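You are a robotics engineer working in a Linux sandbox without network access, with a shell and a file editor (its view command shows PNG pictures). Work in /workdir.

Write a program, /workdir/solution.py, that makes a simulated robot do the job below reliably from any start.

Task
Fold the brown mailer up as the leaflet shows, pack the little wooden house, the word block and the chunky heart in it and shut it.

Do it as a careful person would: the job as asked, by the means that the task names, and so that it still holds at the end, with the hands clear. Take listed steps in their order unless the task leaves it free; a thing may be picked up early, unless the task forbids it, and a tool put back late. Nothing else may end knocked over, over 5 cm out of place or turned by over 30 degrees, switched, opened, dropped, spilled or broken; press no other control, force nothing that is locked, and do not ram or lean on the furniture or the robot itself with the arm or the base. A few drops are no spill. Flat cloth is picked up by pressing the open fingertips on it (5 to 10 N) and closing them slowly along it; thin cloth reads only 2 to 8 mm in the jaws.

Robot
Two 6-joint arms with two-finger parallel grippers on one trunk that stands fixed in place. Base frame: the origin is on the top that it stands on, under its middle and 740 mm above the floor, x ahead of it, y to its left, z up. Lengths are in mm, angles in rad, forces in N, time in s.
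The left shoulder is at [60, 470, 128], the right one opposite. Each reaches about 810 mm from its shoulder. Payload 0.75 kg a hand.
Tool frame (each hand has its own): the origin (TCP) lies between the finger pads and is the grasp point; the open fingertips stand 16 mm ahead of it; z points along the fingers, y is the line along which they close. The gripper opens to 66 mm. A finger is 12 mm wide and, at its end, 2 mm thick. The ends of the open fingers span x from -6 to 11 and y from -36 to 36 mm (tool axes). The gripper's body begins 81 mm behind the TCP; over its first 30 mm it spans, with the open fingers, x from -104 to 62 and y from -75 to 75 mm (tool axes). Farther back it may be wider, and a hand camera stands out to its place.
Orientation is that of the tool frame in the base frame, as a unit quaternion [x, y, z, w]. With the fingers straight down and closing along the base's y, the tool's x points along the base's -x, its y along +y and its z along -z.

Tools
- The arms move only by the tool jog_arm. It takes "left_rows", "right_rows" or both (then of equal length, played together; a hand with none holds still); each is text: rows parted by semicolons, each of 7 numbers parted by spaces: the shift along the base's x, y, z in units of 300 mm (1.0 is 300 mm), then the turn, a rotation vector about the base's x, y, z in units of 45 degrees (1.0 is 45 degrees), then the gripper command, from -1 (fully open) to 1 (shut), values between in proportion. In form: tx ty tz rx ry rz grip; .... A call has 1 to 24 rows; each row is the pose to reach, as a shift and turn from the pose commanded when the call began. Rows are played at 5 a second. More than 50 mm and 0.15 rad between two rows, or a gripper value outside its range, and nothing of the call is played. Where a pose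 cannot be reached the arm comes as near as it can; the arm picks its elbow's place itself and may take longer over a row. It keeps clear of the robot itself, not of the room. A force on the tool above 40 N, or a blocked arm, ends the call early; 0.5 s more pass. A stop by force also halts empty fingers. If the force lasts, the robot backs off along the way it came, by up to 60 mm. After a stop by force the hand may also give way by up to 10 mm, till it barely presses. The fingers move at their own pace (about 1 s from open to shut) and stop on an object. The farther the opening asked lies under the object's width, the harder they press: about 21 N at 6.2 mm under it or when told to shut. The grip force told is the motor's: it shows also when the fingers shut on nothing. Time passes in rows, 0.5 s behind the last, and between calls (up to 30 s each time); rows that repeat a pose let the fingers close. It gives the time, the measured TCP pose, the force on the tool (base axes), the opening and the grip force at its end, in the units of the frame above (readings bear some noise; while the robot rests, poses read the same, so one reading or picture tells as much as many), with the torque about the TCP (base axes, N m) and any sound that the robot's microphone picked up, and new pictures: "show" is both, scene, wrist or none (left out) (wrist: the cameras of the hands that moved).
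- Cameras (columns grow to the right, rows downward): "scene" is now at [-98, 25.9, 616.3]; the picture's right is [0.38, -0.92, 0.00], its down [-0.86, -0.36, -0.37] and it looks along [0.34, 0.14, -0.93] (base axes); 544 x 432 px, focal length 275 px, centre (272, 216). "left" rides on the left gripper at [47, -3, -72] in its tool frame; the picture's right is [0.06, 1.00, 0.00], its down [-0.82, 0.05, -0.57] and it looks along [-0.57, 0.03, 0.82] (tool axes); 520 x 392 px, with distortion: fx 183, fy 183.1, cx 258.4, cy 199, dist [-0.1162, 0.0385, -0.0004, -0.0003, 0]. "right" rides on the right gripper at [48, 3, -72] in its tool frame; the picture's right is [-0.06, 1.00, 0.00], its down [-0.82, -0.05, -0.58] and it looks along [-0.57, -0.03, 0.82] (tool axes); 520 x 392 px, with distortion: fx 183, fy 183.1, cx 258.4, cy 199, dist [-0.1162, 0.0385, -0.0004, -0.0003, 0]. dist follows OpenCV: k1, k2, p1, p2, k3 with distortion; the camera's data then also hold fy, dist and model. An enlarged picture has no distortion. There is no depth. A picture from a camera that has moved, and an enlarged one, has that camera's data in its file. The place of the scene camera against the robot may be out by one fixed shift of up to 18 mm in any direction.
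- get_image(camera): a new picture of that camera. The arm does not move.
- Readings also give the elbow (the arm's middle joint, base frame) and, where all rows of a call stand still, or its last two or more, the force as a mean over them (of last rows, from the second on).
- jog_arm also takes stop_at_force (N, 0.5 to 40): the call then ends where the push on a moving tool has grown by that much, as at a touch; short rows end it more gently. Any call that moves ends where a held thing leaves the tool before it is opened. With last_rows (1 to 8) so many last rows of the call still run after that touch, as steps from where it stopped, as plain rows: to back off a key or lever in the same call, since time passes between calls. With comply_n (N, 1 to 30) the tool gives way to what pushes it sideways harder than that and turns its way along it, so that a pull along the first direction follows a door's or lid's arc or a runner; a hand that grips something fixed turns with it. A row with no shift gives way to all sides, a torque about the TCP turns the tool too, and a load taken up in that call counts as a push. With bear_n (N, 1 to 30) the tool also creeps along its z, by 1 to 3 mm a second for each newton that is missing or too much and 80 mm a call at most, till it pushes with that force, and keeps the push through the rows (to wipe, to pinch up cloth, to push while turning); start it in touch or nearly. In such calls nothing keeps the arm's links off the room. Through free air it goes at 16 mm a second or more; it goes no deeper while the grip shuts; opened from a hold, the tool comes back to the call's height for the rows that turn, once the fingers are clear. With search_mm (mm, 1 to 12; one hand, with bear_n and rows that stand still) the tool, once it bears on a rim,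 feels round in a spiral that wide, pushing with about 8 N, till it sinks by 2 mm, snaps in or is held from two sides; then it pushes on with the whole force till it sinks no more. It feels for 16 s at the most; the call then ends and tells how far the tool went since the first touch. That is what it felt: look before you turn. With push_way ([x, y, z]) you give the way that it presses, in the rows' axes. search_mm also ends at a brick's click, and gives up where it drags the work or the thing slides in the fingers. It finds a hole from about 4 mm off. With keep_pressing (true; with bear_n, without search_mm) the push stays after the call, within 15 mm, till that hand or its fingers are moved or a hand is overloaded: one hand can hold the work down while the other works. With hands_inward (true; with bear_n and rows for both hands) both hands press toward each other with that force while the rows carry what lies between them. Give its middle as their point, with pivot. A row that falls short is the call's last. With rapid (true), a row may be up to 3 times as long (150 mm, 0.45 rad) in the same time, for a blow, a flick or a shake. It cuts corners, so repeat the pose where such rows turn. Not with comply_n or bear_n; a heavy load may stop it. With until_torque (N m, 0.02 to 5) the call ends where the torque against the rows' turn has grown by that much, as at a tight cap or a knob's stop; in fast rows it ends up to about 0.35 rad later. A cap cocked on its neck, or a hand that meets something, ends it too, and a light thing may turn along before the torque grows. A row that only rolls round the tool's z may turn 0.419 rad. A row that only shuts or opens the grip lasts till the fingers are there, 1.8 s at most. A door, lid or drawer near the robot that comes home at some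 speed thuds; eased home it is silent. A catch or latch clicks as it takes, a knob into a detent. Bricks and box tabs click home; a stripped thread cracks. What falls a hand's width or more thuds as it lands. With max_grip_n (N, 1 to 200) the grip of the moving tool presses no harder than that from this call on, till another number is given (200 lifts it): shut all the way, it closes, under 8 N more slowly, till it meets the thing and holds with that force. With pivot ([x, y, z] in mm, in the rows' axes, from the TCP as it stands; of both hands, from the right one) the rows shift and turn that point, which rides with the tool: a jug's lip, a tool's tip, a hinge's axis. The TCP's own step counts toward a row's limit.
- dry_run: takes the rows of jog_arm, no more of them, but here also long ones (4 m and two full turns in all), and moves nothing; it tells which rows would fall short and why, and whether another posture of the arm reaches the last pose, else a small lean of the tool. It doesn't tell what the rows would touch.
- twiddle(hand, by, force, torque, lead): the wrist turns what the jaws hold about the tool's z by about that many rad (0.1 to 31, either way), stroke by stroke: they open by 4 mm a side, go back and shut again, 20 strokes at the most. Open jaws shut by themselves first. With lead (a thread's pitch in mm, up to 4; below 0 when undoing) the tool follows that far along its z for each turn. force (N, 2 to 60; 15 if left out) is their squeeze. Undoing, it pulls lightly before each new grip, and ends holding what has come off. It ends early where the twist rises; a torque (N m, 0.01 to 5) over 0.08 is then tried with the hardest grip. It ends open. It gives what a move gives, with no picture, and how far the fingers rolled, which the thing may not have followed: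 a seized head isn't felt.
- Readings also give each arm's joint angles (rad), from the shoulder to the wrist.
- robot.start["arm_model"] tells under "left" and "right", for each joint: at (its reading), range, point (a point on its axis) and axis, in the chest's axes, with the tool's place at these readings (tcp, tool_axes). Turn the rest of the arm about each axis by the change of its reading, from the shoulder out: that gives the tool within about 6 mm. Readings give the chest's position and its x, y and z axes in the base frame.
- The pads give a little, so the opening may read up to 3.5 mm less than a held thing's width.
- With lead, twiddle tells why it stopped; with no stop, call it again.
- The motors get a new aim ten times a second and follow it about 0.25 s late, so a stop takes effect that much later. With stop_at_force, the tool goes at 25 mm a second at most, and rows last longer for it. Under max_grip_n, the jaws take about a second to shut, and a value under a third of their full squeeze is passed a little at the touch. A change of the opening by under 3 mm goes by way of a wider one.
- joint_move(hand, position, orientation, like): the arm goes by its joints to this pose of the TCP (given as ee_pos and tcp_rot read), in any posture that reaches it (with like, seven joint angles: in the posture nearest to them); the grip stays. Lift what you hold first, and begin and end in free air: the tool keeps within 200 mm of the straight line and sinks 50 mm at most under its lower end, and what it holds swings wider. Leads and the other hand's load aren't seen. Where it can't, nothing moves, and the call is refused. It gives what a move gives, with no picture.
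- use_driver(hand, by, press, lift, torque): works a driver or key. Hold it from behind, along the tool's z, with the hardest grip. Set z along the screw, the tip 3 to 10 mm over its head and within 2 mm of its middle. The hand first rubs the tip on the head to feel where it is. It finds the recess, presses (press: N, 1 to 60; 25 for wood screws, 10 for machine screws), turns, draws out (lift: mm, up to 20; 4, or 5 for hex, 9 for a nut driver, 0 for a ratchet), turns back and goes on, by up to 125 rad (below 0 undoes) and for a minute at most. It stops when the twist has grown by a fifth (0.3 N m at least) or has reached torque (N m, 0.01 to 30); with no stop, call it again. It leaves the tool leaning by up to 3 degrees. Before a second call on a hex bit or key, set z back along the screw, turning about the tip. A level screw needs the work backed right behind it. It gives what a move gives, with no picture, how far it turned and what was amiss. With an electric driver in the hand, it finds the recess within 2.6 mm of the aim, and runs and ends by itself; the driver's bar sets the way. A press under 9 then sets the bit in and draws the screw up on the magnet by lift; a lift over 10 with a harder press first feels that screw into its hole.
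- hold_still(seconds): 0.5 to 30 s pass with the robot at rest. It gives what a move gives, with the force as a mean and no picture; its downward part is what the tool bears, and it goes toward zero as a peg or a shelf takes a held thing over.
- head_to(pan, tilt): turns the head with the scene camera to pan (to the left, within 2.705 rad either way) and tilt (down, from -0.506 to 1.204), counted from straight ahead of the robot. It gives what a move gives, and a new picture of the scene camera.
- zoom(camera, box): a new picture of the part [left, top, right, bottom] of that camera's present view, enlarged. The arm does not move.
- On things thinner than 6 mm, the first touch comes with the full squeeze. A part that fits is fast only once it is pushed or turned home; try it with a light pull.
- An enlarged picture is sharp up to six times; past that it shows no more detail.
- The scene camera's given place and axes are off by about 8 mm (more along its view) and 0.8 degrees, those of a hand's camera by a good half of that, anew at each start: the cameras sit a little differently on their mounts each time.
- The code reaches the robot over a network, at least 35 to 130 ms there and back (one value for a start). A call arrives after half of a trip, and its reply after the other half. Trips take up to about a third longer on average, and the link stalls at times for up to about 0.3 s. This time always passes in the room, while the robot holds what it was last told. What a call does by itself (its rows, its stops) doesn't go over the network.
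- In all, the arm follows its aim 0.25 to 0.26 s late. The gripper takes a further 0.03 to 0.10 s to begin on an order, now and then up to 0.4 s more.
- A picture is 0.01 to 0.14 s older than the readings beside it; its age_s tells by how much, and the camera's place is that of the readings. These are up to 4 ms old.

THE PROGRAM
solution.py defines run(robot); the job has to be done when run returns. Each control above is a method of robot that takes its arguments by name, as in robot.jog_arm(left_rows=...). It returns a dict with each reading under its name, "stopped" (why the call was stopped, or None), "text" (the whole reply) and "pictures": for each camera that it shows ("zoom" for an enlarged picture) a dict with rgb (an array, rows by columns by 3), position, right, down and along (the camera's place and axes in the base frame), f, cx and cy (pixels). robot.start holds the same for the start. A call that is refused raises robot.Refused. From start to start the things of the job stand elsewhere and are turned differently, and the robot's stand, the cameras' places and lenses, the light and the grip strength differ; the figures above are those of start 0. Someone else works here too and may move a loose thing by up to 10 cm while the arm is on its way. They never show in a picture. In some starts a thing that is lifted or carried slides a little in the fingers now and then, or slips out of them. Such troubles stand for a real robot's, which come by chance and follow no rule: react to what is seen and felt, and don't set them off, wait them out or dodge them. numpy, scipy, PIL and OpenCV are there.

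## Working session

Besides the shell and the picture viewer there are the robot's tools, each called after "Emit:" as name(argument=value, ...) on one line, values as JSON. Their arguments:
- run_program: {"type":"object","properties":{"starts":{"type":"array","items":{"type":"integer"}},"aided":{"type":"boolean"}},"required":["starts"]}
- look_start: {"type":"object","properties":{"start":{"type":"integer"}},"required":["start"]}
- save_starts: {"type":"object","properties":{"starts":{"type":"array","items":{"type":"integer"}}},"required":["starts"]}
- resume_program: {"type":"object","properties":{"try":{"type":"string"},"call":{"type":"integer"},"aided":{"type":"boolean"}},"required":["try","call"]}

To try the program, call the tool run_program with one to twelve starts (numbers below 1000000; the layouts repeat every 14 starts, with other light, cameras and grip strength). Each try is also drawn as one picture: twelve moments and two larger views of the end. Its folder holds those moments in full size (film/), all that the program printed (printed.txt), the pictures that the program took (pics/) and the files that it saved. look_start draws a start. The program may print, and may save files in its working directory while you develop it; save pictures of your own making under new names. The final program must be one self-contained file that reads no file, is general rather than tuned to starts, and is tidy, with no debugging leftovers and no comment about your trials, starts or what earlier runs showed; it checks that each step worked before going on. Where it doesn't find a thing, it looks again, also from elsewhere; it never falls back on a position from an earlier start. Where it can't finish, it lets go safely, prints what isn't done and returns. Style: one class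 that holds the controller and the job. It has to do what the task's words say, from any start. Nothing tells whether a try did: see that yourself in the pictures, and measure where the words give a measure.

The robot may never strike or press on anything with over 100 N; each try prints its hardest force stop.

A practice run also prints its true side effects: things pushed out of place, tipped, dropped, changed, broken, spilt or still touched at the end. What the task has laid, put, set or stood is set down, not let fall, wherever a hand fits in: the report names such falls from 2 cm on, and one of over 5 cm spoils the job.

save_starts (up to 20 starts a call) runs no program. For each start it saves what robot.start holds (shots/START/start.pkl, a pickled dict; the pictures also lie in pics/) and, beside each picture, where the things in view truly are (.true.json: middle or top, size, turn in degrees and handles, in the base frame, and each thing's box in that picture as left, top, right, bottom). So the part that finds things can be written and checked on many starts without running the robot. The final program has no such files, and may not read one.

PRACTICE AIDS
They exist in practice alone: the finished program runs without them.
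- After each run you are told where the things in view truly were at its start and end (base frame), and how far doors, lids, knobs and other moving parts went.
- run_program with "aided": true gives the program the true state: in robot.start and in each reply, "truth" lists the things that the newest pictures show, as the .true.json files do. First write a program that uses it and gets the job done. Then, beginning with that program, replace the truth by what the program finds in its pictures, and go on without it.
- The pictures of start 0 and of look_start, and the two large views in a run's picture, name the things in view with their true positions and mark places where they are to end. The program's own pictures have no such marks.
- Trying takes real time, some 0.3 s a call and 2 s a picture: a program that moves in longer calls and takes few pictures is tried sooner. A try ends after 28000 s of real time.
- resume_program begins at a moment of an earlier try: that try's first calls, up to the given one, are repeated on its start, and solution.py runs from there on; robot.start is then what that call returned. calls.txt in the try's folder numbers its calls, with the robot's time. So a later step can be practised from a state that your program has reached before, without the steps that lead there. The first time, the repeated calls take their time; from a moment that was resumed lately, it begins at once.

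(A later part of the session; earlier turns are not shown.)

Emit:
run_program(starts=[224,225,226,227,228,229,230,231,232,233,234,235], aided=false)

```text
start 224: the program ran to its end; ended at 1385 s after 690 calls; force stops 0; side effects: none; picture: runs/073_start224/film.png
truly, at the start (base frame, mm): brown mailer middle [147.0, -43.0, 2.0], turned 81.0 degrees; little wooden house middle [105.0, 301.0, 13.0], turned 0.0 degrees; brown mailer inside top [143.0, -43.0, 3.0], turned 81.0 degrees; word block middle [185.0, 310.0, 13.0], turned -89.0 degrees; chunky heart middle [25.0, 293.0, 13.0], turned -76.0 degrees; order tray middle [105.0, 301.0, 8.0], turned -84.0 degrees; brown mailer right inner wall middle [176.0, 137.0, 2.0], turned to 0.0 degrees (shut 90.0, open 0.0); brown mailer left front ear middle [208.0, -165.0, 2.0], turned to -0.0 degrees (shut 90.0, open 0.0); brown mailer left inner wall middle [118.0, -224.0, 2.0], turned to 0.0 degrees (shut 90.0, open 0.0); brown mailer right wall top middle [171.0, 106.0, 2.0], turned to 0.0 degrees (shut 90.0, open 0.0); brown mailer left wall top middle [123.0, -193.0, 2.0], turned to 0.0 degrees (shut 90.0, open 0.0)
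truly, at the end (base frame, mm): brown mailer middle [206.0, -4.0, 2.0], turned -93.0 degrees; little wooden house middle [222.0, 46.0, 11.0], turned -95.0 degrees; brown mailer inside top [210.0, -4.0, 3.0], turned -93.0 degrees; word block middle [216.0, -55.0, 11.0], turned -179.0 degrees; chunky heart middle [205.0, -6.0, 11.0], turned 178.0 degrees; order tray middle [105.0, 301.0, 8.0], turned -84.0 degrees; brown mailer right wall top middle [202.0, -92.0, 58.0], turned to 94.3 degrees (shut 90.0, open 0.0); brown mailer right back ear middle [231.0, -93.0, 28.0], turned to 89.5 degrees (shut 90.0, open 0.0); brown mailer left wall top middle [210.0, 83.0, 58.0], turned to 94.8 degrees (shut 90.0, open 0.0); brown mailer right outer wall middle [202.0, -95.0, 30.0], turned to 89.5 degrees (shut 90.0, open 0.0); brown mailer right inner wall middle [203.0, -88.0, 30.0], turned to 85.0 degrees (shut 90.0, open 0.0); brown mailer right lid wing middle [204.0, -82.0, 36.0], turned to 94.1 degrees (shut 90.0, open 0.0); brown mailer left outer wall middle [211.0, 87.0, 30.0], turned to 89.5 degrees (shut 90.0, open 0.0); brown mailer left back ear middle [239.0, 82.0, 28.0], turned to 89.5 degrees (shut 90.0, open 0.0); brown mailer right front ear middle [172.0, -90.0, 29.0], turned to 89.4 degrees (shut 90.0, open 0.0); brown mailer left inner wall middle [210.0, 80.0, 30.0], turned to 84.5 degrees (shut 90.0, open 0.0)
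truly, parts that move: brown mailer right inner wall turns from 90 (shut) to 0 (open) degrees: 0 at the start, 0 to 107.8 on the way, 85 at the end; brown mailer left front ear turns from 90 (shut) to 0 (open) degrees: -0 at the start, -24.9 to 140.9 on the way, 89.4 at the end; brown mailer left inner wall turns from 90 (shut) to 0 (open) degrees: 0 at the start, 0 to 109.9 on the way, 84.5 at the end; brown mailer right wall top turns from 90 (shut) to 0 (open) degrees: 0 at the start, 0 to 99 on the way, 94.3 at the end; brown mailer left wall top turns from 90 (shut) to 0 (open) degrees: 0 at the start, 0 to 99.3 on the way, 94.8 at the end; brown mailer right outer wall turns from 90 (shut) to 0 (open) degrees: -0 at the start, -0 to 90.5 on the way, 89.5 at the end; brown mailer right front ear turns from 90 (shut) to 0 (open) degrees: -0 at the start, -24.9 to 146.7 on the way, 89.4 at the end; brown mailer right back ear turns from 90 (shut) to 0 (open) degrees: 0 at the start, -39.2 to 144.7 on the way, 89.5 at the end
The mailer is folded, packed and shut.

start 225: the program ran to its end; ended at 1416 s after 692 calls; force stops 0; side effects: none; picture: runs/073_start225/film.png
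truly, at the start (base frame, mm): brown mailer middle [250.0, -113.0, 2.0], turned 86.0 degrees; little wooden house middle [217.0, 333.0, 13.0], turned -3.0 degrees; brown mailer inside top [246.0, -112.0, 3.0], turned 86.0 degrees; word block middle [297.0, 337.0, 13.0], turned -92.0 degrees; chunky heart middle [136.0, 329.0, 13.0], turned -79.0 degrees; brown mailer left inner wall middle [237.0, -295.0, 2.0], turned to 0.0 degrees (shut 90.0, open 0.0); brown mailer left front ear middle [321.0, -228.0, 2.0], turned to -0.0 degrees (shut 90.0, open 0.0); brown mailer left wall top middle [239.0, -264.0, 2.0], turned to 0.0 degrees (shut 90.0, open 0.0); order tray middle [217.0, 333.0, 8.0], turned -87.0 degrees; brown mailer left outer wall middle [241.0, -232.0, 2.0], turned to -0.0 degrees (shut 90.0, open 0.0); brown mailer left back ear middle [162.0, -217.0, 2.0], turned to 0.0 degrees (shut 90.0, open 0.0); brown mailer front wall middle [330.0, -118.0, 2.0], turned to 0.0 degrees (shut 90.0, open 0.0)
truly, at the end (base frame, mm): brown mailer middle [206.0, -18.0, 2.0], turned -91.0 degrees; little wooden house middle [221.0, 32.0, 11.0], turned -93.0 degrees; brown mailer inside top [210.0, -18.0, 3.0], turned -91.0 degrees; word block middle [219.0, -70.0, 11.0], turned -178.0 degrees; chunky heart middle [206.0, -21.0, 11.0], turned -179.0 degrees; order tray middle [217.0, 333.0, 8.0], turned -87.0 degrees; brown mailer right wall top middle [204.0, -106.0, 58.0], turned to 93.9 degrees (shut 90.0, open 0.0); brown mailer right back ear middle [233.0, -106.0, 28.0], turned to 89.5 degrees (shut 90.0, open 0.0); brown mailer right outer wall middle [204.0, -109.0, 30.0], turned to 89.5 degrees (shut 90.0, open 0.0); brown mailer right inner wall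 middle [204.0, -102.0, 30.0], turned to 85.4 degrees (shut 90.0, open 0.0); brown mailer right lid wing middle [205.0, -97.0, 35.0], turned to 91.8 degrees (shut 90.0, open 0.0); brown mailer left wall top middle [208.0, 70.0, 58.0], turned to 94.6 degrees (shut 90.0, open 0.0); brown mailer left outer wall middle [208.0, 73.0, 30.0], turned to 89.5 degrees (shut 90.0, open 0.0); brown mailer left back ear middle [237.0, 69.0, 28.0], turned to 89.5 degrees (shut 90.0, open 0.0); brown mailer left inner wall middle [208.0, 66.0, 30.0], turned to 84.7 degrees (shut 90.0, open 0.0); brown mailer left lid wing middle [208.0, 62.0, 36.0], turned to 88.9 degrees (shut 90.0, open 0.0)
truly, parts that move: brown mailer left inner wall turns from 90 (shut) to 0 (open) degrees: 0 at the start, 0 to 103.3 on the way, 84.7 at the end; brown mailer left front ear turns from 90 (shut) to 0 (open) degrees: -0 at the start, -21.3 to 141.4 on the way, 89.4 at the end; brown mailer left wall top turns from 90 (shut) to 0 (open) degrees: 0 at the start, 0 to 97.7 on the way, 94.6 at the end; brown mailer left outer wall turns from 90 (shut) to 0 (open) degrees: -0 at the start, -0.1 to 90.5 on the way, 89.5 at the end; brown mailer left back ear turns from 90 (shut) to 0 (open) degrees: 0 at the start, -28.5 to 145.4 on the way, 89.5 at the end; brown mailer front wall turns from 90 (shut) to 0 (open) degrees: 0 at the start, 0 to 143.7 on the way, 89 at the end; brown mailer right inner wall turns from 90 (shut) to 0 (open) degrees: 0 at the start, 0 to 109.1 on the way, 85.4 at the end; brown mailer right wall top turns from 90 (shut) to 0 (open) degrees: 0 at the start, 0 to 97.7 on the way, 93.9 at the end
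The mailer is folded, packed and shut.

start 226: the program ran to its end; ended at 1509 s after 741 calls; force stops 0; side effects: none; picture: runs/073_start226/film.png
truly, at the start (base frame, mm): brown mailer middle [222.0, -42.0, 2.0], turned 91.0 degrees; little wooden house middle [217.0, 343.0, 13.0], turned -102.0 degrees; brown mailer inside top [218.0, -42.0, 3.0], turned 91.0 degrees; word block middle [209.0, 264.0, 13.0], turned 169.0 degrees; chunky heart middle [225.0, 424.0, 13.0], turned -178.0 degrees; order tray middle [217.0, 343.0, 8.0], turned 174.0 degrees; brown mailer left inner wall middle [225.0, -224.0, 2.0], turned to 0.0 degrees (shut 90.0, open 0.0); brown mailer left wall top middle [224.0, -193.0, 2.0], turned to 0.0 degrees (shut 90.0, open 0.0); brown mailer left front ear middle [303.0, -151.0, 2.0], turned to -0.0 degrees (shut 90.0, open 0.0); brown mailer left outer wall middle [224.0, -161.0, 2.0], turned to -0.0 degrees (shut 90.0, open 0.0); brown mailer right inner wall middle [220.0, 141.0, 2.0], turned to 0.0 degrees (shut 90.0, open 0.0)
truly, at the end (base frame, mm): brown mailer middle [198.0, -24.0, 2.0], turned -91.0 degrees; little wooden house middle [214.0, 24.0, 11.0], turned 89.0 degrees; brown mailer inside top [202.0, -25.0, 3.0], turned -91.0 degrees; word block middle [209.0, -78.0, 11.0], turned -1.0 degrees; chunky heart middle [196.0, -25.0, 11.0], turned -1.0 degrees; order tray middle [217.0, 344.0, 8.0], turned 174.0 degrees; brown mailer right wall top middle [196.0, -112.0, 58.0], turned to 94.0 degrees (shut 90.0, open 0.0); brown mailer right back ear middle [225.0, -113.0, 28.0], turned to 89.5 degrees (shut 90.0, open 0.0); brown mailer right outer wall middle [196.0, -115.0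, 30.0], turned to 89.5 degrees (shut 90.0, open 0.0); brown mailer right inner wall middle [196.0, -108.0, 30.0], turned to 85.3 degrees (shut 90.0, open 0.0); brown mailer right lid wing middle [197.0, -102.0, 37.0], turned to 95.6 degrees (shut 90.0, open 0.0); brown mailer left wall top middle [199.0, 63.0, 58.0], turned to 94.9 degrees (shut 90.0, open 0.0); brown mailer left outer wall middle [199.0, 67.0, 30.0], turned to 89.5 degrees (shut 90.0, open 0.0); brown mailer left back ear middle [228.0, 63.0, 28.0], turned to 89.5 degrees (shut 90.0, open 0.0); brown mailer left lid wing middle [199.0, 55.0, 37.0], turned to 88.9 degrees (shut 90.0, open 0.0); brown mailer left inner wall middle [199.0, 59.0, 30.0], turned to 84.4 degrees (shut 90.0, open 0.0)
truly, parts that move: brown mailer left inner wall turns from 90 (shut) to 0 (open) degrees: 0 at the start, 0 to 109.1 on the way, 84.4 at the end; brown mailer left wall top turns from 90 (shut) to 0 (open) degrees: 0 at the start, 0 to 99 on the way, 94.9 at the end; brown mailer left front ear turns from 90 (shut) to 0 (open) degrees: -0 at the start, -64.7 to 148.8 on the way, 89.4 at the end; brown mailer left outer wall turns from 90 (shut) to 0 (open) degrees: -0 at the start, -0.2 to 90.5 on the way, 89.5 at the end; brown mailer right inner wall turns from 90 (shut) to 0 (open) degrees: 0 at the start, 0 to 103 on the way, 85.3 at the end; brown mailer right wall top turns from 90 (shut) to 0 (open) degrees: 0 at the start, 0 to 98.5 on the way, 94 at the end; brown mailer right outer wall turns from 90 (shut) to 0 (open) degrees: -0 at the start, -0 to 90.5 on the way, 89.5 at the end; brown mailer right front ear turns from 90 (shut) to 0 (open) degrees: -0 at the start, -64.7 to 145.1 on the way, 89.4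 at the end
The mailer is folded, packed and shut.

start 227: the program ran to its end; ended at 1450 s after 712 calls; force stops 0; side effects: none; picture: runs/073_start227/film.png
truly, at the start (base frame, mm): brown mailer middle [168.0, -125.0, 2.0], turned 101.0 degrees; little wooden house middle [112.0, 300.0, 13.0], turned 159.0 degrees; brown mailer inside top [164.0, -125.0, 3.0], turned 101.0 degrees; word block middle [35.0, 320.0, 13.0], turned 70.0 degrees; chunky heart middle [190.0, 280.0, 13.0], turned 83.0 degrees; brown mailer left inner wall middle [202.0, -304.0, 2.0], turned to 0.0 degrees (shut 90.0, open 0.0); order tray middle [112.0, 300.0, 8.0], turned 75.0 degrees; brown mailer left wall top middle [196.0, -273.0, 2.0], turned to 0.0 degrees (shut 90.0, open 0.0); brown mailer left front ear middle [266.0, -218.0, 2.0], turned to -0.0 degrees (shut 90.0, open 0.0); brown mailer left outer wall middle [190.0, -242.0, 2.0], turned to -0.0 degrees (shut 90.0, open 0.0); brown mailer left back ear middle [110.0, -248.0, 2.0], turned to 0.0 degrees (shut 90.0, open 0.0); brown mailer front wall middle [247.0, -110.0, 2.0], turned to 0.0 degrees (shut 90.0, open 0.0)
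truly, at the end (base frame, mm): brown mailer middle [196.0, -16.0, 2.0], turned -95.0 degrees; little wooden house middle [214.0, 32.0, 11.0], turned 84.0 degrees; brown mailer inside top [200.0, -17.0, 3.0], turned -95.0 degrees; word block middle [202.0, -74.0, 11.0], turned -4.0 degrees; chunky heart middle [196.0, -20.0, 11.0], turned -7.0 degrees; order tray middle [112.0, 300.0, 8.0], turned 76.0 degrees; brown mailer right wall top middle [188.0, -104.0, 58.0], turned to 93.9 degrees (shut 90.0, open 0.0); brown mailer right back ear middle [217.0, -106.0, 28.0], turned to 89.5 degrees (shut 90.0, open 0.0); brown mailer right outer wall middle [188.0, -107.0, 30.0], turned to 89.5 degrees (shut 90.0, open 0.0); brown mailer right inner wall middle [189.0, -100.0, 30.0], turned to 85.3 degrees (shut 90.0, open 0.0); brown mailer right lid wing middle [190.0, -94.0, 36.0], turned to 92.8 degrees (shut 90.0, open 0.0); brown mailer right front ear middle [158.0, -101.0, 29.0], turned to 89.4 degrees (shut 90.0, open 0.0); brown mailer left wall top middle [204.0, 71.0, 58.0], turned to 94.6 degrees (shut 90.0, open 0.0); brown mailer left outer wall middle [204.0, 74.0, 30.0], turned to 89.5 degrees (shut 90.0, open 0.0); brown mailer left inner wall middle [204.0, 67.0, 30.0], turned to 84.7 degrees (shut 90.0, open 0.0); brown mailer left lid wing middle [204.0, 63.0, 36.0], turned to 88.9 degrees (shut 90.0, open 0.0)
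truly, parts that move: brown mailer left inner wall turns from 90 (shut) to 0 (open) degrees: 0 at the start, 0 to 109.1 on the way, 84.7 at the end; brown mailer left wall top turns from 90 (shut) to 0 (open) degrees: 0 at the start, 0 to 99.4 on the way, 94.6 at the end; brown mailer left front ear turns from 90 (shut) to 0 (open) degrees: -0 at the start, -26.8 to 146.1 on the way, 89.4 at the end; brown mailer left outer wall turns from 90 (shut) to 0 (open) degrees: -0 at the start, -0.2 to 90.5 on the way, 89.5 at the end; brown mailer left back ear turns from 90 (shut) to 0 (open) degrees: 0 at the start, -31.2 to 143.5 on the way, 89.5 at the end; brown mailer front wall turns from 90 (shut) to 0 (open) degrees: 0 at the start, 0 to 146 on the way, 89 at the end; brown mailer right inner wall turns from 90 (shut) to 0 (open) degrees: 0 at the start, 0 to 109 on the way, 85.3 at the end; brown mailer right wall top turns from 90 (shut) to 0 (open) degrees: 0 at the start, 0 to 99.3 on the way, 93.9 at the end
The mailer is folded, packed and shut.

start 228: the program ran to its end; ended at 1467 s after 710 calls; force stops 0; side effects: none; picture: runs/073_start228/film.png
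truly, at the start (base frame, mm): brown mailer middle [210.0, -47.0, 2.0], turned 83.0 degrees; little wooden house middle [73.0, 295.0, 13.0], turned -14.0 degrees; brown mailer inside top [206.0, -47.0, 3.0], turned 83.0 degrees; word block middle [153.0, 283.0, 13.0], turned -103.0 degrees; chunky heart middle [-7.0, 306.0, 13.0], turned -90.0 degrees; brown mailer left inner wall middle [189.0, -228.0, 2.0], turned to 0.0 degrees (shut 90.0, open 0.0); brown mailer left front ear middle [276.0, -166.0, 2.0], turned to -0.0 degrees (shut 90.0, open 0.0); brown mailer left wall top middle [192.0, -197.0, 2.0], turned to 0.0 degrees (shut 90.0, open 0.0); brown mailer left outer wall middle [196.0, -166.0, 2.0], turned to -0.0 degrees (shut 90.0, open 0.0); brown mailer right inner wall middle [232.0, 134.0, 2.0], turned to 0.0 degrees (shut 90.0, open 0.0)
truly, at the end (base frame, mm): brown mailer middle [215.0, -27.0, 2.0], turned -91.0 degrees; little wooden house middle [231.0, 26.0, 11.0], turned -95.0 degrees; brown mailer inside top [219.0, -27.0, 3.0], turned -91.0 degrees; word block middle [227.0, -81.0, 11.0], turned 179.0 degrees; chunky heart middle [214.0, -27.0, 11.0], turned 178.0 degrees; order tray middle [74.0, 295.0, 8.0], turned -98.0 degrees; brown mailer right wall top middle [214.0, -115.0, 58.0], turned to 94.4 degrees (shut 90.0, open 0.0); brown mailer right back ear middle [243.0, -115.0, 28.0], turned to 89.5 degrees (shut 90.0, open 0.0); brown mailer right outer wall middle [214.0, -118.0, 30.0], turned to 89.5 degrees (shut 90.0, open 0.0); brown mailer right inner wall middle [214.0, -111.0, 30.0], turned to 84.9 degrees (shut 90.0, open 0.0); brown mailer right lid wing middle [215.0, -104.0, 36.0], turned to 96.0 degrees (shut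 90.0, open 0.0); brown mailer left wall top middle [217.0, 61.0, 58.0], turned to 94.9 degrees (shut 90.0, open 0.0); brown mailer left outer wall middle [217.0, 64.0, 30.0], turned to 89.5 degrees (shut 90.0, open 0.0); brown mailer left inner wall middle [217.0, 57.0, 30.0], turned to 84.3 degrees (shut 90.0, open 0.0); brown mailer left lid wing middle [217.0, 53.0, 36.0], turned to 89.2 degrees (shut 90.0, open 0.0); brown mailer lid middle [216.0, -27.0, 56.0], turned to 91.2 degrees (shut 90.0, open 0.0)
truly, parts that move: brown mailer left inner wall turns from 90 (shut) to 0 (open) degrees: 0 at the start, 0 to 109.2 on the way, 84.3 at the end; brown mailer left front ear turns from 90 (shut) to 0 (open) degrees: -0 at the start, -55.9 to 148.1 on the way, 89.4 at the end; brown mailer left wall top turns from 90 (shut) to 0 (open) degrees: 0 at the start, 0 to 98.7 on the way, 94.9 at the end; brown mailer left outer wall turns from 90 (shut) to 0 (open) degrees: -0 at the start, -0.2 to 90.5 on the way, 89.5 at the end; brown mailer right inner wall turns from 90 (shut) to 0 (open) degrees: 0 at the start, 0 to 106.3 on the way, 84.9 at the end; brown mailer right wall top turns from 90 (shut) to 0 (open) degrees: 0 at the start, 0 to 99.7 on the way, 94.4 at the end; brown mailer right outer wall turns from 90 (shut) to 0 (open) degrees: -0 at the start, -0 to 90.5 on the way, 89.5 at the end; brown mailer right front ear turns from 90 (shut) to 0 (open) degrees: -0 at the start, -55.9 to 140.9 on the way, 89.4 at the end
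The mailer is folded, packed and shut.

start 229: the program ran to its end; ended at 1451 s after 711 calls; force stops 1, the hardest at 40 N; side effects: none; picture: runs/073_start229/film.png
truly, at the start (base frame, mm): brown mailer middle [194.0, -11.0, 2.0], turned 60.0 degrees; little wooden house middle [215.0, 310.0, 13.0], turned 179.0 degrees; brown mailer inside top [190.0, -9.0, 3.0], turned 60.0 degrees; word block middle [135.0, 303.0, 13.0], turned 90.0 degrees; chunky heart middle [296.0, 317.0, 13.0], turned 103.0 degrees; order tray middle [215.0, 310.0, 8.0], turned 95.0 degrees; brown mailer right inner wall middle [286.0, 146.0, 2.0], turned to 0.0 degrees (shut 90.0, open 0.0); brown mailer right wall top middle [270.0, 119.0, 2.0], turned to 0.0 degrees (shut 90.0, open 0.0); brown mailer right back ear middle [181.0, 124.0, 2.0], turned to 0.0 degrees (shut 90.0, open 0.0); brown mailer right outer wall middle [254.0, 92.0, 2.0], turned to -0.0 degrees (shut 90.0, open 0.0); brown mailer right lid wing middle [105.0, 156.0, 2.0], turned to 0.0 degrees (shut 90.0, open 0.0); brown mailer right front ear middle [318.0, 44.0, 2.0], turned to -0.0 degrees (shut 90.0, open 0.0); brown mailer left front ear middle [207.0, -147.0, 2.0], turned to -0.0 degrees (shut 90.0, open 0.0); brown mailer back wall middle [124.0, 29.0, 2.0], turned to -0.0 degrees (shut 90.0, open 0.0); brown mailer lid middle [55.0, 69.0, 2.0], turned to -0.0 degrees (shut 90.0, open 0.0)
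truly, at the end (base frame, mm): brown mailer middle [206.0, -4.0, 2.0], turned -89.0 degrees; little wooden house middle [216.0, 49.0, 11.0], turned 91.0 degrees; brown mailer inside top [210.0, -4.0, 3.0], turned -89.0 degrees; word block middle [218.0, -55.0, 11.0], turned 2.0 degrees; chunky heart middle [206.0, -3.0, 11.0], turned -1.0 degrees; order tray middle [215.0, 310.0, 8.0], turned 95.0 degrees; brown mailer right wall top middle [207.0, -92.0, 58.0], turned to 93.7 degrees (shut 90.0, open 0.0); brown mailer left wall top middle [205.0, 84.0, 58.0], turned to 94.9 degrees (shut 90.0, open 0.0); brown mailer right outer wall middle [207.0, -95.0, 30.0], turned to 89.5 degrees (shut 90.0, open 0.0); brown mailer right back ear middle [235.0, -91.0, 28.0], turned to 89.5 degrees (shut 90.0, open 0.0); brown mailer left back ear middle [234.0, 84.0, 28.0], turned to 89.5 degrees (shut 90.0, open 0.0); brown mailer left outer wall middle [205.0, 87.0, 30.0], turned to 89.5 degrees (shut 90.0, open 0.0); brown mailer right inner wall middle [206.0, -88.0, 30.0], turned to 85.6 degrees (shut 90.0, open 0.0); brown mailer right lid wing middle [207.0, -82.0, 36.0], turned to 93.2 degrees (shut 90.0, open 0.0); brown mailer left inner wall middle [205.0, 80.0, 30.0], turned to 84.4 degrees (shut 90.0, open 0.0); brown mailer left lid wing middle [205.0, 76.0, 36.0], turned to 88.9 degrees (shut 90.0, open 0.0)
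truly, parts that move: brown mailer right inner wall turns from 90 (shut) to 0 (open) degrees: 0 at the start, 0 to 109.6 on the way, 85.6 at the end; brown mailer right wall top turns from 90 (shut) to 0 (open) degrees: 0 at the start, 0 to 98.8 on the way, 93.7 at the end; brown mailer right back ear turns from 90 (shut) to 0 (open) degrees: 0 at the start, -49.8 to 143.3 on the way, 89.5 at the end; brown mailer right outer wall turns from 90 (shut) to 0 (open) degrees: -0 at the start, -0 to 90.5 on the way, 89.5 at the end; brown mailer right lid wing turns from 90 (shut) to 0 (open) degrees: 0 at the start, 0 to 157.5 on the way, 93.2 at the end; brown mailer right front ear turns from 90 (shut) to 0 (open) degrees: -0 at the start, -29.9 to 141.2 on the way, 89.4 at the end; brown mailer left front ear turns from 90 (shut) to 0 (open) degrees: -0 at the start, -29.9 to 144.1 on the way, 89.4 at the end; brown mailer back wall turns from 90 (shut) to 0 (open) degrees: -0 at the start, -0 to 153.9 on the way, 91.3 at the end
The mailer is folded, packed and shut.

start 230: the program ran to its end; ended at 1642 s after 763 calls; force stops 0; side effects: none; picture: runs/073_start230/film.png
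truly, at the start (base frame, mm): brown mailer middle [215.0, -33.0, 2.0], turned 95.0 degrees; little wooden house middle [74.0, 311.0, 13.0], turned 174.0 degrees; brown mailer inside top [211.0, -33.0, 3.0], turned 95.0 degrees; word block middle [-6.0, 311.0, 13.0], turned 85.0 degrees; chunky heart middle [154.0, 312.0, 13.0], turned 98.0 degrees; brown mailer front wall middle [296.0, -26.0, 2.0], turned to 0.0 degrees (shut 90.0, open 0.0); brown mailer right front ear middle [286.0, 84.0, 2.0], turned to -0.0 degrees (shut 90.0, open 0.0); brown mailer right outer wall middle [206.0, 87.0, 2.0], turned to -0.0 degrees (shut 90.0, open 0.0); brown mailer right wall top middle [203.0, 118.0, 2.0], turned to 0.0 degrees (shut 90.0, open 0.0); brown mailer left front ear middle [304.0, -136.0, 2.0], turned to -0.0 degrees (shut 90.0, open 0.0); brown mailer back wall middle [134.0, -39.0, 2.0], turned to -0.0 degrees (shut 90.0, open 0.0); brown mailer right inner wall middle [201.0, 149.0, 2.0], turned to 0.0 degrees (shut 90.0, open 0.0); brown mailer right back ear middle [127.0, 71.0, 2.0], turned to 0.0 degrees (shut 90.0, open 0.0); brown mailer left outer wall middle [225.0, -152.0, 2.0], turned to -0.0 degrees (shut 90.0, open 0.0); brown mailer left wall top middle [228.0, -183.0, 2.0], turned to 0.0 degrees (shut 90.0, open 0.0); brown mailer left back ear middle [145.0, -149.0, 2.0], turned to 0.0 degrees (shut 90.0, open 0.0)
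truly, at the end (base frame, mm): brown mailer middle [203.0, -25.0, 2.0], turned -88.0 degrees; little wooden house middle [214.0, 26.0, 11.0], turned 91.0 degrees; brown mailer inside top [207.0, -25.0, 3.0], turned -88.0 degrees; word block middle [215.0, -78.0, 11.0], turned 1.0 degrees; chunky heart middle [200.0, -26.0, 11.0], turned -1.0 degrees; order tray middle [74.0, 311.0, 8.0], turned 90.0 degrees; brown mailer right wall top middle [205.0, -113.0, 58.0], turned to 93.7 degrees (shut 90.0, open 0.0); brown mailer right back ear middle [234.0, -112.0, 28.0], turned to 89.5 degrees (shut 90.0, open 0.0); brown mailer right outer wall middle [205.0, -116.0, 30.0], turned to 89.5 degrees (shut 90.0, open 0.0); brown mailer right inner wall middle [205.0, -109.0, 30.0], turned to 85.6 degrees (shut 90.0, open 0.0); brown mailer right lid wing middle [205.0, -105.0, 35.0], turned to 89.4 degrees (shut 90.0, open 0.0); brown mailer left wall top middle [200.0, 62.0, 58.0], turned to 94.8 degrees (shut 90.0, open 0.0); brown mailer left outer wall middle [200.0, 66.0, 30.0], turned to 89.5 degrees (shut 90.0, open 0.0); brown mailer left inner wall middle [200.0, 59.0, 30.0], turned to 84.4 degrees (shut 90.0, open 0.0); brown mailer left lid wing middle [201.0, 55.0, 36.0], turned to 88.9 degrees (shut 90.0, open 0.0); brown mailer lid middle [203.0, -25.0, 56.0], turned to 91.2 degrees (shut 90.0, open 0.0)
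truly, parts that move: brown mailer front wall turns from 90 (shut) to 0 (open) degrees: 0 at the start, 0 to 157.2 on the way, 89 at the end; brown mailer right front ear turns from 90 (shut) to 0 (open) degrees: -0 at the start, -66.3 to 137.6 on the way, 89.4 at the end; brown mailer right outer wall turns from 90 (shut) to 0 (open) degrees: -0 at the start, -0 to 90.5 on the way, 89.5 at the end; brown mailer right wall top turns from 90 (shut) to 0 (open) degrees: 0 at the start, 0 to 98.7 on the way, 93.7 at the end; brown mailer left front ear turns from 90 (shut) to 0 (open) degrees: -0 at the start, -66.3 to 146.2 on the way, 89.4 at the end; brown mailer back wall turns from 90 (shut) to 0 (open) degrees: -0 at the start, -0.4 to 148.3 on the way, 91.3 at the end; brown mailer right inner wall turns from 90 (shut) to 0 (open) degrees: 0 at the start, 0 to 109.1 on the way, 85.6 at the end; brown mailer right back ear turns from 90 (shut) to 0 (open) degrees: 0 at the start, -28 to 145.8 on the way, 89.5 at the end
The mailer is folded, packed and shut.

start 231: the program ran to its end; ended at 1490 s after 719 calls; force stops 0; side effects: none; picture: runs/073_start231/film.png
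truly, at the start (base frame, mm): brown mailer middle [132.0, -144.0, 2.0], turned 78.0 degrees; little wooden house middle [83.0, 265.0, 13.0], turned -164.0 degrees; brown mailer inside top [128.0, -143.0, 3.0], turned 78.0 degrees; word block middle [8.0, 236.0, 13.0], turned 107.0 degrees; chunky heart middle [158.0, 296.0, 13.0], turned 120.0 degrees; brown mailer left front ear middle [187.0, -268.0, 2.0], turned to -0.0 degrees (shut 90.0, open 0.0); brown mailer left inner wall middle [95.0, -322.0, 2.0], turned to 0.0 degrees (shut 90.0, open 0.0); order tray middle [83.0, 265.0, 8.0], turned 112.0 degrees; brown mailer left wall top middle [101.0, -292.0, 2.0], turned to 0.0 degrees (shut 90.0, open 0.0); brown mailer left outer wall middle [108.0, -261.0, 2.0], turned to -0.0 degrees (shut 90.0, open 0.0); brown mailer front wall middle [211.0, -160.0, 2.0], turned to 0.0 degrees (shut 90.0, open 0.0)
truly, at the end (base frame, mm): brown mailer middle [191.0, -17.0, 2.0], turned -96.0 degrees; little wooden house middle [208.0, 34.0, 11.0], turned 84.0 degrees; brown mailer inside top [195.0, -17.0, 3.0], turned -96.0 degrees; word block middle [198.0, -73.0, 11.0], turned -7.0 degrees; chunky heart middle [191.0, -17.0, 11.0], turned -6.0 degrees; order tray middle [82.0, 266.0, 8.0], turned 112.0 degrees; brown mailer right wall top middle [182.0, -104.0, 58.0], turned to 93.9 degrees (shut 90.0, open 0.0); brown mailer right back ear middle [211.0, -107.0, 28.0], turned to 89.5 degrees (shut 90.0, open 0.0); brown mailer right outer wall middle [181.0, -107.0, 30.0], turned to 89.5 degrees (shut 90.0, open 0.0); brown mailer right inner wall middle [182.0, -100.0, 30.0], turned to 85.4 degrees (shut 90.0, open 0.0); brown mailer right lid wing middle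 [183.0, -94.0, 36.0], turned to 96.2 degrees (shut 90.0, open 0.0); brown mailer left wall top middle [199.0, 71.0, 58.0], turned to 94.8 degrees (shut 90.0, open 0.0); brown mailer right front ear middle [152.0, -101.0, 29.0], turned to 89.4 degrees (shut 90.0, open 0.0); brown mailer left outer wall middle [200.0, 74.0, 30.0], turned to 89.5 degrees (shut 90.0, open 0.0); brown mailer left back ear middle [228.0, 68.0, 28.0], turned to 89.5 degrees (shut 90.0, open 0.0); brown mailer left inner wall middle [199.0, 67.0, 30.0], turned to 84.5 degrees (shut 90.0, open 0.0)
truly, parts that move: brown mailer left front ear turns from 90 (shut) to 0 (open) degrees: -0 at the start, -34.7 to 149.1 on the way, 89.4 at the end; brown mailer left inner wall turns from 90 (shut) to 0 (open) degrees: 0 at the start, 0 to 109.1 on the way, 84.5 at the end; brown mailer left wall top turns from 90 (shut) to 0 (open) degrees: 0 at the start, 0 to 99.3 on the way, 94.8 at the end; brown mailer left outer wall turns from 90 (shut) to 0 (open) degrees: -0 at the start, -0.1 to 90.5 on the way, 89.5 at the end; brown mailer front wall turns from 90 (shut) to 0 (open) degrees: 0 at the start, 0 to 148.5 on the way, 89 at the end; brown mailer right inner wall turns from 90 (shut) to 0 (open) degrees: 0 at the start, 0 to 108.5 on the way, 85.4 at the end; brown mailer right wall top turns from 90 (shut) to 0 (open) degrees: 0 at the start, 0 to 99.3 on the way, 93.9 at the end; brown mailer left back ear turns from 90 (shut) to 0 (open) degrees: 0 at the start, -44 to 146.5 on the way, 89.5 at the end
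The mailer is folded, packed and shut.

start 232: the program ran to its end; ended at 1459 s after 727 calls; force stops 0; side effects: none; picture: runs/073_start232/film.png
truly, at the start (base frame, mm): brown mailer middle [158.0, -74.0, 2.0], turned 67.0 degrees; little wooden house middle [119.0, 256.0, 13.0], turned 173.0 degrees; brown mailer inside top [154.0, -73.0, 3.0], turned 67.0 degrees; word block middle [39.0, 258.0, 13.0], turned 84.0 degrees; chunky heart middle [200.0, 254.0, 13.0], turned 97.0 degrees; order tray middle [119.0, 256.0, 8.0], turned 89.0 degrees; brown mailer right inner wall middle [228.0, 94.0, 2.0], turned to 0.0 degrees (shut 90.0, open 0.0); brown mailer left front ear middle [189.0, -207.0, 2.0], turned to -0.0 degrees (shut 90.0, open 0.0); brown mailer right wall top middle [216.0, 65.0, 2.0], turned to 0.0 degrees (shut 90.0, open 0.0); brown mailer right outer wall middle [204.0, 36.0, 2.0], turned to -0.0 degrees (shut 90.0, open 0.0); brown mailer right back ear middle [127.0, 58.0, 2.0], turned to 0.0 degrees (shut 90.0, open 0.0); brown mailer left inner wall middle [88.0, -243.0, 2.0], turned to 0.0 degrees (shut 90.0, open 0.0); brown mailer right front ear middle [274.0, -3.0, 2.0], turned to -0.0 degrees (shut 90.0, open 0.0); brown mailer left wall top middle [100.0, -214.0, 2.0], turned to 0.0 degrees (shut 90.0, open 0.0); brown mailer front wall middle [233.0, -105.0, 2.0], turned to 0.0 degrees (shut 90.0, open 0.0); brown mailer left outer wall middle [112.0, -185.0, 2.0], turned to -0.0 degrees (shut 90.0, open 0.0)
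truly, at the end (base frame, mm): brown mailer middle [203.0, -8.0, 2.0], turned -93.0 degrees; little wooden house middle [224.0, 42.0, 11.0], turned 86.0 degrees; brown mailer inside top [207.0, -8.0, 3.0], turned -93.0 degrees; word block middle [213.0, -58.0, 11.0], turned -3.0 degrees; chunky heart middle [203.0, -4.0, 11.0], turned -4.0 degrees; order tray middle [128.0, 232.0, 8.0], turned 81.0 degrees; brown mailer right wall top middle [198.0, -96.0, 58.0], turned to 93.9 degrees (shut 90.0, open 0.0); brown mailer right back ear middle [227.0, -97.0, 28.0], turned to 89.5 degrees (shut 90.0, open 0.0); brown mailer left wall top middle [208.0, 80.0, 58.0], turned to 94.1 degrees (shut 90.0, open 0.0); brown mailer right outer wall middle [197.0, -99.0, 30.0], turned to 89.5 degrees (shut 90.0, open 0.0); brown mailer right inner wall middle [198.0, -92.0, 30.0], turned to 85.4 degrees (shut 90.0, open 0.0); brown mailer right lid wing middle [199.0, -87.0, 35.0], turned to 90.8 degrees (shut 90.0, open 0.0); brown mailer left outer wall middle [208.0, 83.0, 30.0], turned to 89.5 degrees (shut 90.0, open 0.0); brown mailer left inner wall middle [208.0, 76.0, 30.0], turned to 85.2 degrees (shut 90.0, open 0.0); brown mailer left lid wing middle [208.0, 72.0, 36.0], turned to 88.9 degrees (shut 90.0, open 0.0); brown mailer lid middle [203.0, -8.0, 56.0], turned to 91.2 degrees (shut 90.0, open 0.0)
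truly, parts that move: brown mailer right inner wall turns from 90 (shut) to 0 (open) degrees: 0 at the start, 0 to 109.2 on the way, 85.4 at the end; brown mailer left front ear turns from 90 (shut) to 0 (open) degrees: -0 at the start, -28.3 to 137.8 on the way, 89.4 at the end; brown mailer right wall top turns from 90 (shut) to 0 (open) degrees: 0 at the start, 0 to 98.7 on the way, 93.9 at the end; brown mailer right outer wall turns from 90 (shut) to 0 (open) degrees: -0 at the start, -0.4 to 90.5 on the way, 89.5 at the end; brown mailer right back ear turns from 90 (shut) to 0 (open) degrees: 0 at the start, -28 to 145.8 on the way, 89.5 at the end; brown mailer left inner wall turns from 90 (shut) to 0 (open) degrees: 0 at the start, 0 to 108.7 on the way, 85.2 at the end; brown mailer right front ear turns from 90 (shut) to 0 (open) degrees: -0 at the start, -28.3 to 142.5 on the way, 89.4 at the end; brown mailer left wall top turns from 90 (shut) to 0 (open) degrees: 0 at the start, 0 to 99 on the way, 94.1 at the end
The mailer is folded, packed and shut.

start 233: the program ran to its end; ended at 1549 s after 761 calls; force stops 1, the hardest at 41 N; side effects: none; picture: runs/073_start233/film.png
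truly, at the start (base frame, mm): brown mailer middle [185.0, -36.0, 2.0], turned 124.0 degrees; little wooden house middle [125.0, 251.0, 13.0], turned 166.0 degrees; brown mailer inside top [182.0, -39.0, 3.0], turned 124.0 degrees; word block middle [46.0, 263.0, 13.0], turned 77.0 degrees; chunky heart middle [205.0, 240.0, 13.0], turned 90.0 degrees; brown mailer front wall middle [252.0, 9.0, 2.0], turned to 0.0 degrees (shut 90.0, open 0.0); brown mailer left front ear middle [313.0, -83.0, 2.0], turned to -0.0 degrees (shut 90.0, open 0.0); brown mailer right front ear middle [190.0, 100.0, 2.0], turned to -0.0 degrees (shut 90.0, open 0.0); brown mailer left outer wall middle [252.0, -136.0, 2.0], turned to -0.0 degrees (shut 90.0, open 0.0); brown mailer left wall top middle [270.0, -162.0, 2.0], turned to 0.0 degrees (shut 90.0, open 0.0); brown mailer right outer wall middle [119.0, 63.0, 2.0], turned to -0.0 degrees (shut 90.0, open 0.0); brown mailer back wall middle [118.0, -82.0, 2.0], turned to -0.0 degrees (shut 90.0, open 0.0); brown mailer left inner wall middle [288.0, -188.0, 2.0], turned to 0.0 degrees (shut 90.0, open 0.0); brown mailer right wall top middle [101.0, 89.0, 2.0], turned to 0.0 degrees (shut 90.0, open 0.0); brown mailer left back ear middle [181.0, -172.0, 2.0], turned to 0.0 degrees (shut 90.0, open 0.0); brown mailer right back ear middle [58.0, 10.0, 2.0], turned to 0.0 degrees (shut 90.0, open 0.0)
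truly, at the end (base frame, mm): brown mailer middle [201.0, -22.0, 2.0], turned -91.0 degrees; little wooden house middle [214.0, 28.0, 11.0], turned 91.0 degrees; brown mailer inside top [205.0, -22.0, 3.0], turned -91.0 degrees; word block middle [216.0, -73.0, 11.0], turned 1.0 degrees; chunky heart middle [201.0, -23.0, 11.0], turned 0.0 degrees; order tray middle [125.0, 252.0, 8.0], turned 82.0 degrees; brown mailer right wall top middle [199.0, -110.0, 58.0], turned to 94.1 degrees (shut 90.0, open 0.0); brown mailer right back ear middle [228.0, -110.0, 28.0], turned to 89.5 degrees (shut 90.0, open 0.0); brown mailer right outer wall middle [199.0, -113.0, 30.0], turned to 89.5 degrees (shut 90.0, open 0.0); brown mailer right inner wall middle [199.0, -106.0, 30.0], turned to 85.2 degrees (shut 90.0, open 0.0); brown mailer right lid wing middle [200.0, -102.0, 35.0], turned to 88.9 degrees (shut 90.0, open 0.0); brown mailer right front ear middle [169.0, -109.0, 29.0], turned to 89.4 degrees (shut 90.0, open 0.0); brown mailer left wall top middle [203.0, 65.0, 58.0], turned to 94.3 degrees (shut 90.0, open 0.0); brown mailer left outer wall middle [203.0, 69.0, 30.0], turned to 89.5 degrees (shut 90.0, open 0.0); brown mailer left inner wall middle [203.0, 62.0, 30.0], turned to 84.9 degrees (shut 90.0, open 0.0); brown mailer left lid wing middle [203.0, 57.0, 36.0], turned to 89.4 degrees (shut 90.0, open 0.0)
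truly, parts that move: brown mailer front wall turns from 90 (shut) to 0 (open) degrees: 0 at the start, 0 to 147.1 on the way, 89 at the end; brown mailer left front ear turns from 90 (shut) to 0 (open) degrees: -0 at the start, -28.3 to 145.6 on the way, 89.4 at the end; brown mailer right front ear turns from 90 (shut) to 0 (open) degrees: -0 at the start, -28.3 to 141.9 on the way, 89.4 at the end; brown mailer left outer wall turns from 90 (shut) to 0 (open) degrees: -0 at the start, -0.1 to 90.5 on the way, 89.5 at the end; brown mailer left wall top turns from 90 (shut) to 0 (open) degrees: 0 at the start, 0 to 99.1 on the way, 94.3 at the end; brown mailer right outer wall turns from 90 (shut) to 0 (open) degrees: -0 at the start, -0 to 90.5 on the way, 89.5 at the end; brown mailer back wall turns from 90 (shut) to 0 (open) degrees: -0 at the start, -0.1 to 150.2 on the way, 91.3 at the end; brown mailer left inner wall turns from 90 (shut) to 0 (open) degrees: 0 at the start, 0 to 109.1 on the way, 84.9 at the end
pack broke off: stopped in row 4 (left hand): the force on the tool passed its limit at 41 N (the readings are from after the stop); the commanded pose is now the measured one
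The mailer is folded, packed and shut.

start 234: the program ran to its end; ended at 1632 s after 796 calls; force stops 0; side effects: none; picture: runs/073_start234/film.png
truly, at the start (base frame, mm): brown mailer middle [109.0, 121.0, 2.0], turned -86.0 degrees; little wooden house middle [258.0, -273.0, 13.0], turned 176.0 degrees; brown mailer inside top [113.0, 122.0, 3.0], turned -86.0 degrees; word block middle [178.0, -276.0, 13.0], turned 87.0 degrees; chunky heart middle [338.0, -269.0, 13.0], turned 100.0 degrees; order tray middle [258.0, -273.0, 8.0], turned 92.0 degrees; brown mailer left lid wing middle [263.0, 232.0, 2.0], turned to 0.0 degrees (shut 90.0, open 0.0); brown mailer left back ear middle [181.0, 237.0, 2.0], turned to 0.0 degrees (shut 90.0, open 0.0); brown mailer tuck flap middle [345.0, 137.0, 2.0], turned to -0.0 degrees (shut 90.0, open 0.0); brown mailer left inner wall middle [97.0, 304.0, 2.0], turned to 0.0 degrees (shut 90.0, open 0.0); mailer leaflet middle [497.0, 102.0, 133.0], turned -86.0 degrees; brown mailer left wall top middle [99.0, 272.0, 2.0], turned to 0.0 degrees (shut 90.0, open 0.0); brown mailer lid middle [269.0, 132.0, 2.0], turned to -0.0 degrees (shut 90.0, open 0.0); brown mailer left outer wall middle [101.0, 241.0, 2.0], turned to -0.0 degrees (shut 90.0, open 0.0); brown mailer back wall middle [190.0, 127.0, 2.0], turned to -0.0 degrees (shut 90.0, open 0.0)
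truly, at the end (base frame, mm): brown mailer middle [197.0, 29.0, 2.0], turned -89.0 degrees; little wooden house middle [208.0, 79.0, 11.0], turned -90.0 degrees; brown mailer inside top [201.0, 29.0, 3.0], turned -89.0 degrees; word block middle [211.0, -25.0, 11.0], turned -176.0 degrees; chunky heart middle [194.0, 25.0, 11.0], turned -179.0 degrees; order tray middle [258.0, -273.0, 8.0], turned 93.0 degrees; brown mailer left wall top middle [195.0, 117.0, 58.0], turned to 93.7 degrees (shut 90.0, open 0.0); brown mailer left back ear middle [224.0, 117.0, 28.0], turned to 89.5 degrees (shut 90.0, open 0.0); brown mailer left outer wall middle [195.0, 120.0, 30.0], turned to 89.5 degrees (shut 90.0, open 0.0); brown mailer left inner wall middle [195.0, 113.0, 30.0], turned to 85.6 degrees (shut 90.0, open 0.0); brown mailer left lid wing middle [196.0, 108.0, 36.0], turned to 89.9 degrees (shut 90.0, open 0.0); brown mailer left front ear middle [165.0, 116.0, 29.0], turned to 89.4 degrees (shut 90.0, open 0.0); brown mailer right wall top middle [198.0, -59.0, 58.0], turned to 94.2 degrees (shut 90.0, open 0.0); brown mailer right back ear middle [227.0, -58.0, 28.0], turned to 89.5 degrees (shut 90.0, open 0.0); brown mailer right outer wall middle [199.0, -62.0, 30.0], turned to 89.5 degrees (shut 90.0, open 0.0); mailer leaflet middle [502.0, 100.0, 133.0], turned -86.0 degrees
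truly, parts that move: brown mailer left lid wing turns from 90 (shut) to 0 (open) degrees: 0 at the start, 0 to 159 on the way, 89.9 at the end; brown mailer left back ear turns from 90 (shut) to 0 (open) degrees: 0 at the start, -23.2 to 144.1 on the way, 89.5 at the end; brown mailer tuck flap turns from 90 (shut) to 0 (open) degrees: -0 at the start, -0 to 114.5 on the way, 88.3 at the end; brown mailer left inner wall turns from 90 (shut) to 0 (open) degrees: 0 at the start, 0 to 108.5 on the way, 85.6 at the end; brown mailer left wall top turns from 90 (shut) to 0 (open) degrees: 0 at the start, 0 to 98.8 on the way, 93.7 at the end; brown mailer lid turns from 90 (shut) to 0 (open) degrees: -0 at the start, -9.5 to 91.3 on the way, 91.3 at the end; brown mailer left outer wall turns from 90 (shut) to 0 (open) degrees: -0 at the start, -0.1 to 90.5 on the way, 89.5 at the end; brown mailer back wall turns from 90 (shut) to 0 (open) degrees: -0 at the start, -0 to 146.3 on the way, 91.3 at the end
The mailer is folded, packed and shut.

start 235: the program ran to its end; ended at 1604 s after 768 calls; force stops 0; side effects: none; picture: runs/073_start235/film.png
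truly, at the start (base frame, mm): brown mailer middle [200.0, -116.0, 2.0], turned 66.0 degrees; little wooden house middle [86.0, 214.0, 13.0], turned 12.0 degrees; brown mailer inside top [196.0, -115.0, 3.0], turned 66.0 degrees; word block middle [162.0, 239.0, 13.0], turned -77.0 degrees; chunky heart middle [9.0, 188.0, 13.0], turned -64.0 degrees; brown mailer right front ear middle [318.0, -49.0, 2.0], turned to -0.0 degrees (shut 90.0, open 0.0); brown mailer right outer wall middle [249.0, -8.0, 2.0], turned to -0.0 degrees (shut 90.0, open 0.0); brown mailer right wall top middle [262.0, 21.0, 2.0], turned to 0.0 degrees (shut 90.0, open 0.0); brown mailer right inner wall middle [275.0, 50.0, 2.0], turned to 0.0 degrees (shut 90.0, open 0.0); brown mailer front wall middle [273.0, -150.0, 2.0], turned to 0.0 degrees (shut 90.0, open 0.0); brown mailer right back ear middle [173.0, 17.0, 2.0], turned to 0.0 degrees (shut 90.0, open 0.0); brown mailer back wall middle [126.0, -83.0, 2.0], turned to -0.0 degrees (shut 90.0, open 0.0); brown mailer right lid wing middle [95.0, 41.0, 2.0], turned to 0.0 degrees (shut 90.0, open 0.0); brown mailer left front ear middle [227.0, -250.0, 2.0], turned to -0.0 degrees (shut 90.0, open 0.0); brown mailer lid middle [54.0, -50.0, 2.0], turned to -0.0 degrees (shut 90.0, open 0.0); brown mailer left outer wall middle [150.0, -225.0, 2.0], turned to -0.0 degrees (shut 90.0, open 0.0)
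truly, at the end (base frame, mm): brown mailer middle [207.0, -14.0, 2.0], turned -89.0 degrees; little wooden house middle [219.0, 38.0, 11.0], turned -90.0 degrees; brown mailer inside top [211.0, -14.0, 3.0], turned -89.0 degrees; word block middle [214.0, -65.0, 11.0], turned -178.0 degrees; chunky heart middle [202.0, -15.0, 11.0], turned -178.0 degrees; brown mailer right wall top middle [209.0, -102.0, 58.0], turned to 93.3 degrees (shut 90.0, open 0.0); order tray middle [86.0, 214.0, 8.0], turned -72.0 degrees; brown mailer right outer wall middle [209.0, -105.0, 30.0], turned to 89.5 degrees (shut 90.0, open 0.0); brown mailer right back ear middle [237.0, -101.0, 28.0], turned to 89.5 degrees (shut 90.0, open 0.0); brown mailer right inner wall middle [209.0, -98.0, 30.0], turned to 86.0 degrees (shut 90.0, open 0.0); brown mailer right lid wing middle [209.0, -94.0, 35.0], turned to 89.1 degrees (shut 90.0, open 0.0); brown mailer left wall top middle [206.0, 73.0, 58.0], turned to 93.6 degrees (shut 90.0, open 0.0); brown mailer left outer wall middle [206.0, 77.0, 30.0], turned to 89.5 degrees (shut 90.0, open 0.0); brown mailer left inner wall middle [206.0, 70.0, 30.0], turned to 85.7 degrees (shut 90.0, open 0.0); brown mailer left lid wing middle [207.0, 66.0, 36.0], turned to 88.9 degrees (shut 90.0, open 0.0); brown mailer lid middle [207.0, -14.0, 56.0], turned to 91.3 degrees (shut 90.0, open 0.0)
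truly, parts that move: brown mailer right front ear turns from 90 (shut) to 0 (open) degrees: -0 at the start, -27.3 to 143.7 on the way, 89.4 at the end; brown mailer right outer wall turns from 90 (shut) to 0 (open) degrees: -0 at the start, -0 to 90.5 on the way, 89.5 at the end; brown mailer right wall top turns from 90 (shut) to 0 (open) degrees: 0 at the start, 0 to 98.3 on the way, 93.3 at the end; brown mailer right inner wall turns from 90 (shut) to 0 (open) degrees: 0 at the start, 0 to 109.1 on the way, 86 at the end; brown mailer front wall turns from 90 (shut) to 0 (open) degrees: 0 at the start, 0 to 146.2 on the way, 89 at the end; brown mailer right back ear turns from 90 (shut) to 0 (open) degrees: 0 at the start, -27.8 to 148.6 on the way, 89.5 at the end; brown mailer back wall turns from 90 (shut) to 0 (open) degrees: -0 at the start, -0.2 to 147.8 on the way, 91.3 at the end; brown mailer right lid wing turns from 90 (shut) to 0 (open) degrees: 0 at the start, -0.4 to 153.1 on the way, 89.1 at the end
The mailer is folded, packed and shut.
```

```bash
cd /workdir; cmp solution.py final_073.py && cmp solution.py runs/073_start235/solution.py && echo same; python3 - <<'EOF'
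import glob,cv2,numpy as np
ims=[]
for s in range(224,236):
    f=sorted(glob.glob(f'runs/073_start{s}/pics/*_zoom.png'))[-1]
    im=cv2.resize(cv2.imread(f),(400,320),interpolation=cv2.INTER_AREA); cv2.putText(im,str(s),(5,25),0,0.8,(0,255,255),2); ims.append(im)
cv2.imwrite('v/ends.png',np.vstack([np.hstack(ims[i:i+4]) for i in (0,4,8)]))
EOF
grep -n -i -E "open\(|pickle|/workdir|trial|debug|TODO|start [0-9]|run 0|truth" solution.py; grep -n "^class \|^def run\|^import\|^from" solution.py; grep -n "print(" solution.py
```

```text
same
7:import collections
8:import contextlib
9:import copy
10:import itertools
11:import math
12:import re
14:import cv2
15:import numpy as np
16:from scipy.ndimage import gaussian_filter, map_coordinates
17:from scipy.optimize import least_squares
18:from scipy.spatial.distance import cdist
274:class Failed(Exception):
278:class MailerJob:
2117:def run(robot):
1796:    def footprint(self, name, pose):
1912:        side, outline = np.sign(THINGS[name]['slot'][0]), self.footprint(name, pose)
1927:        outlines = {name: self.footprint(name, pose)
1972:            print(f'{step.__name__} broke off: {reason}')
2111:                print(f'Stopped: {reason}. Not done: {", ".join(list(stages)[done:])}.')
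2114:        print('The mailer is folded, packed and shut.' + doubt)
```

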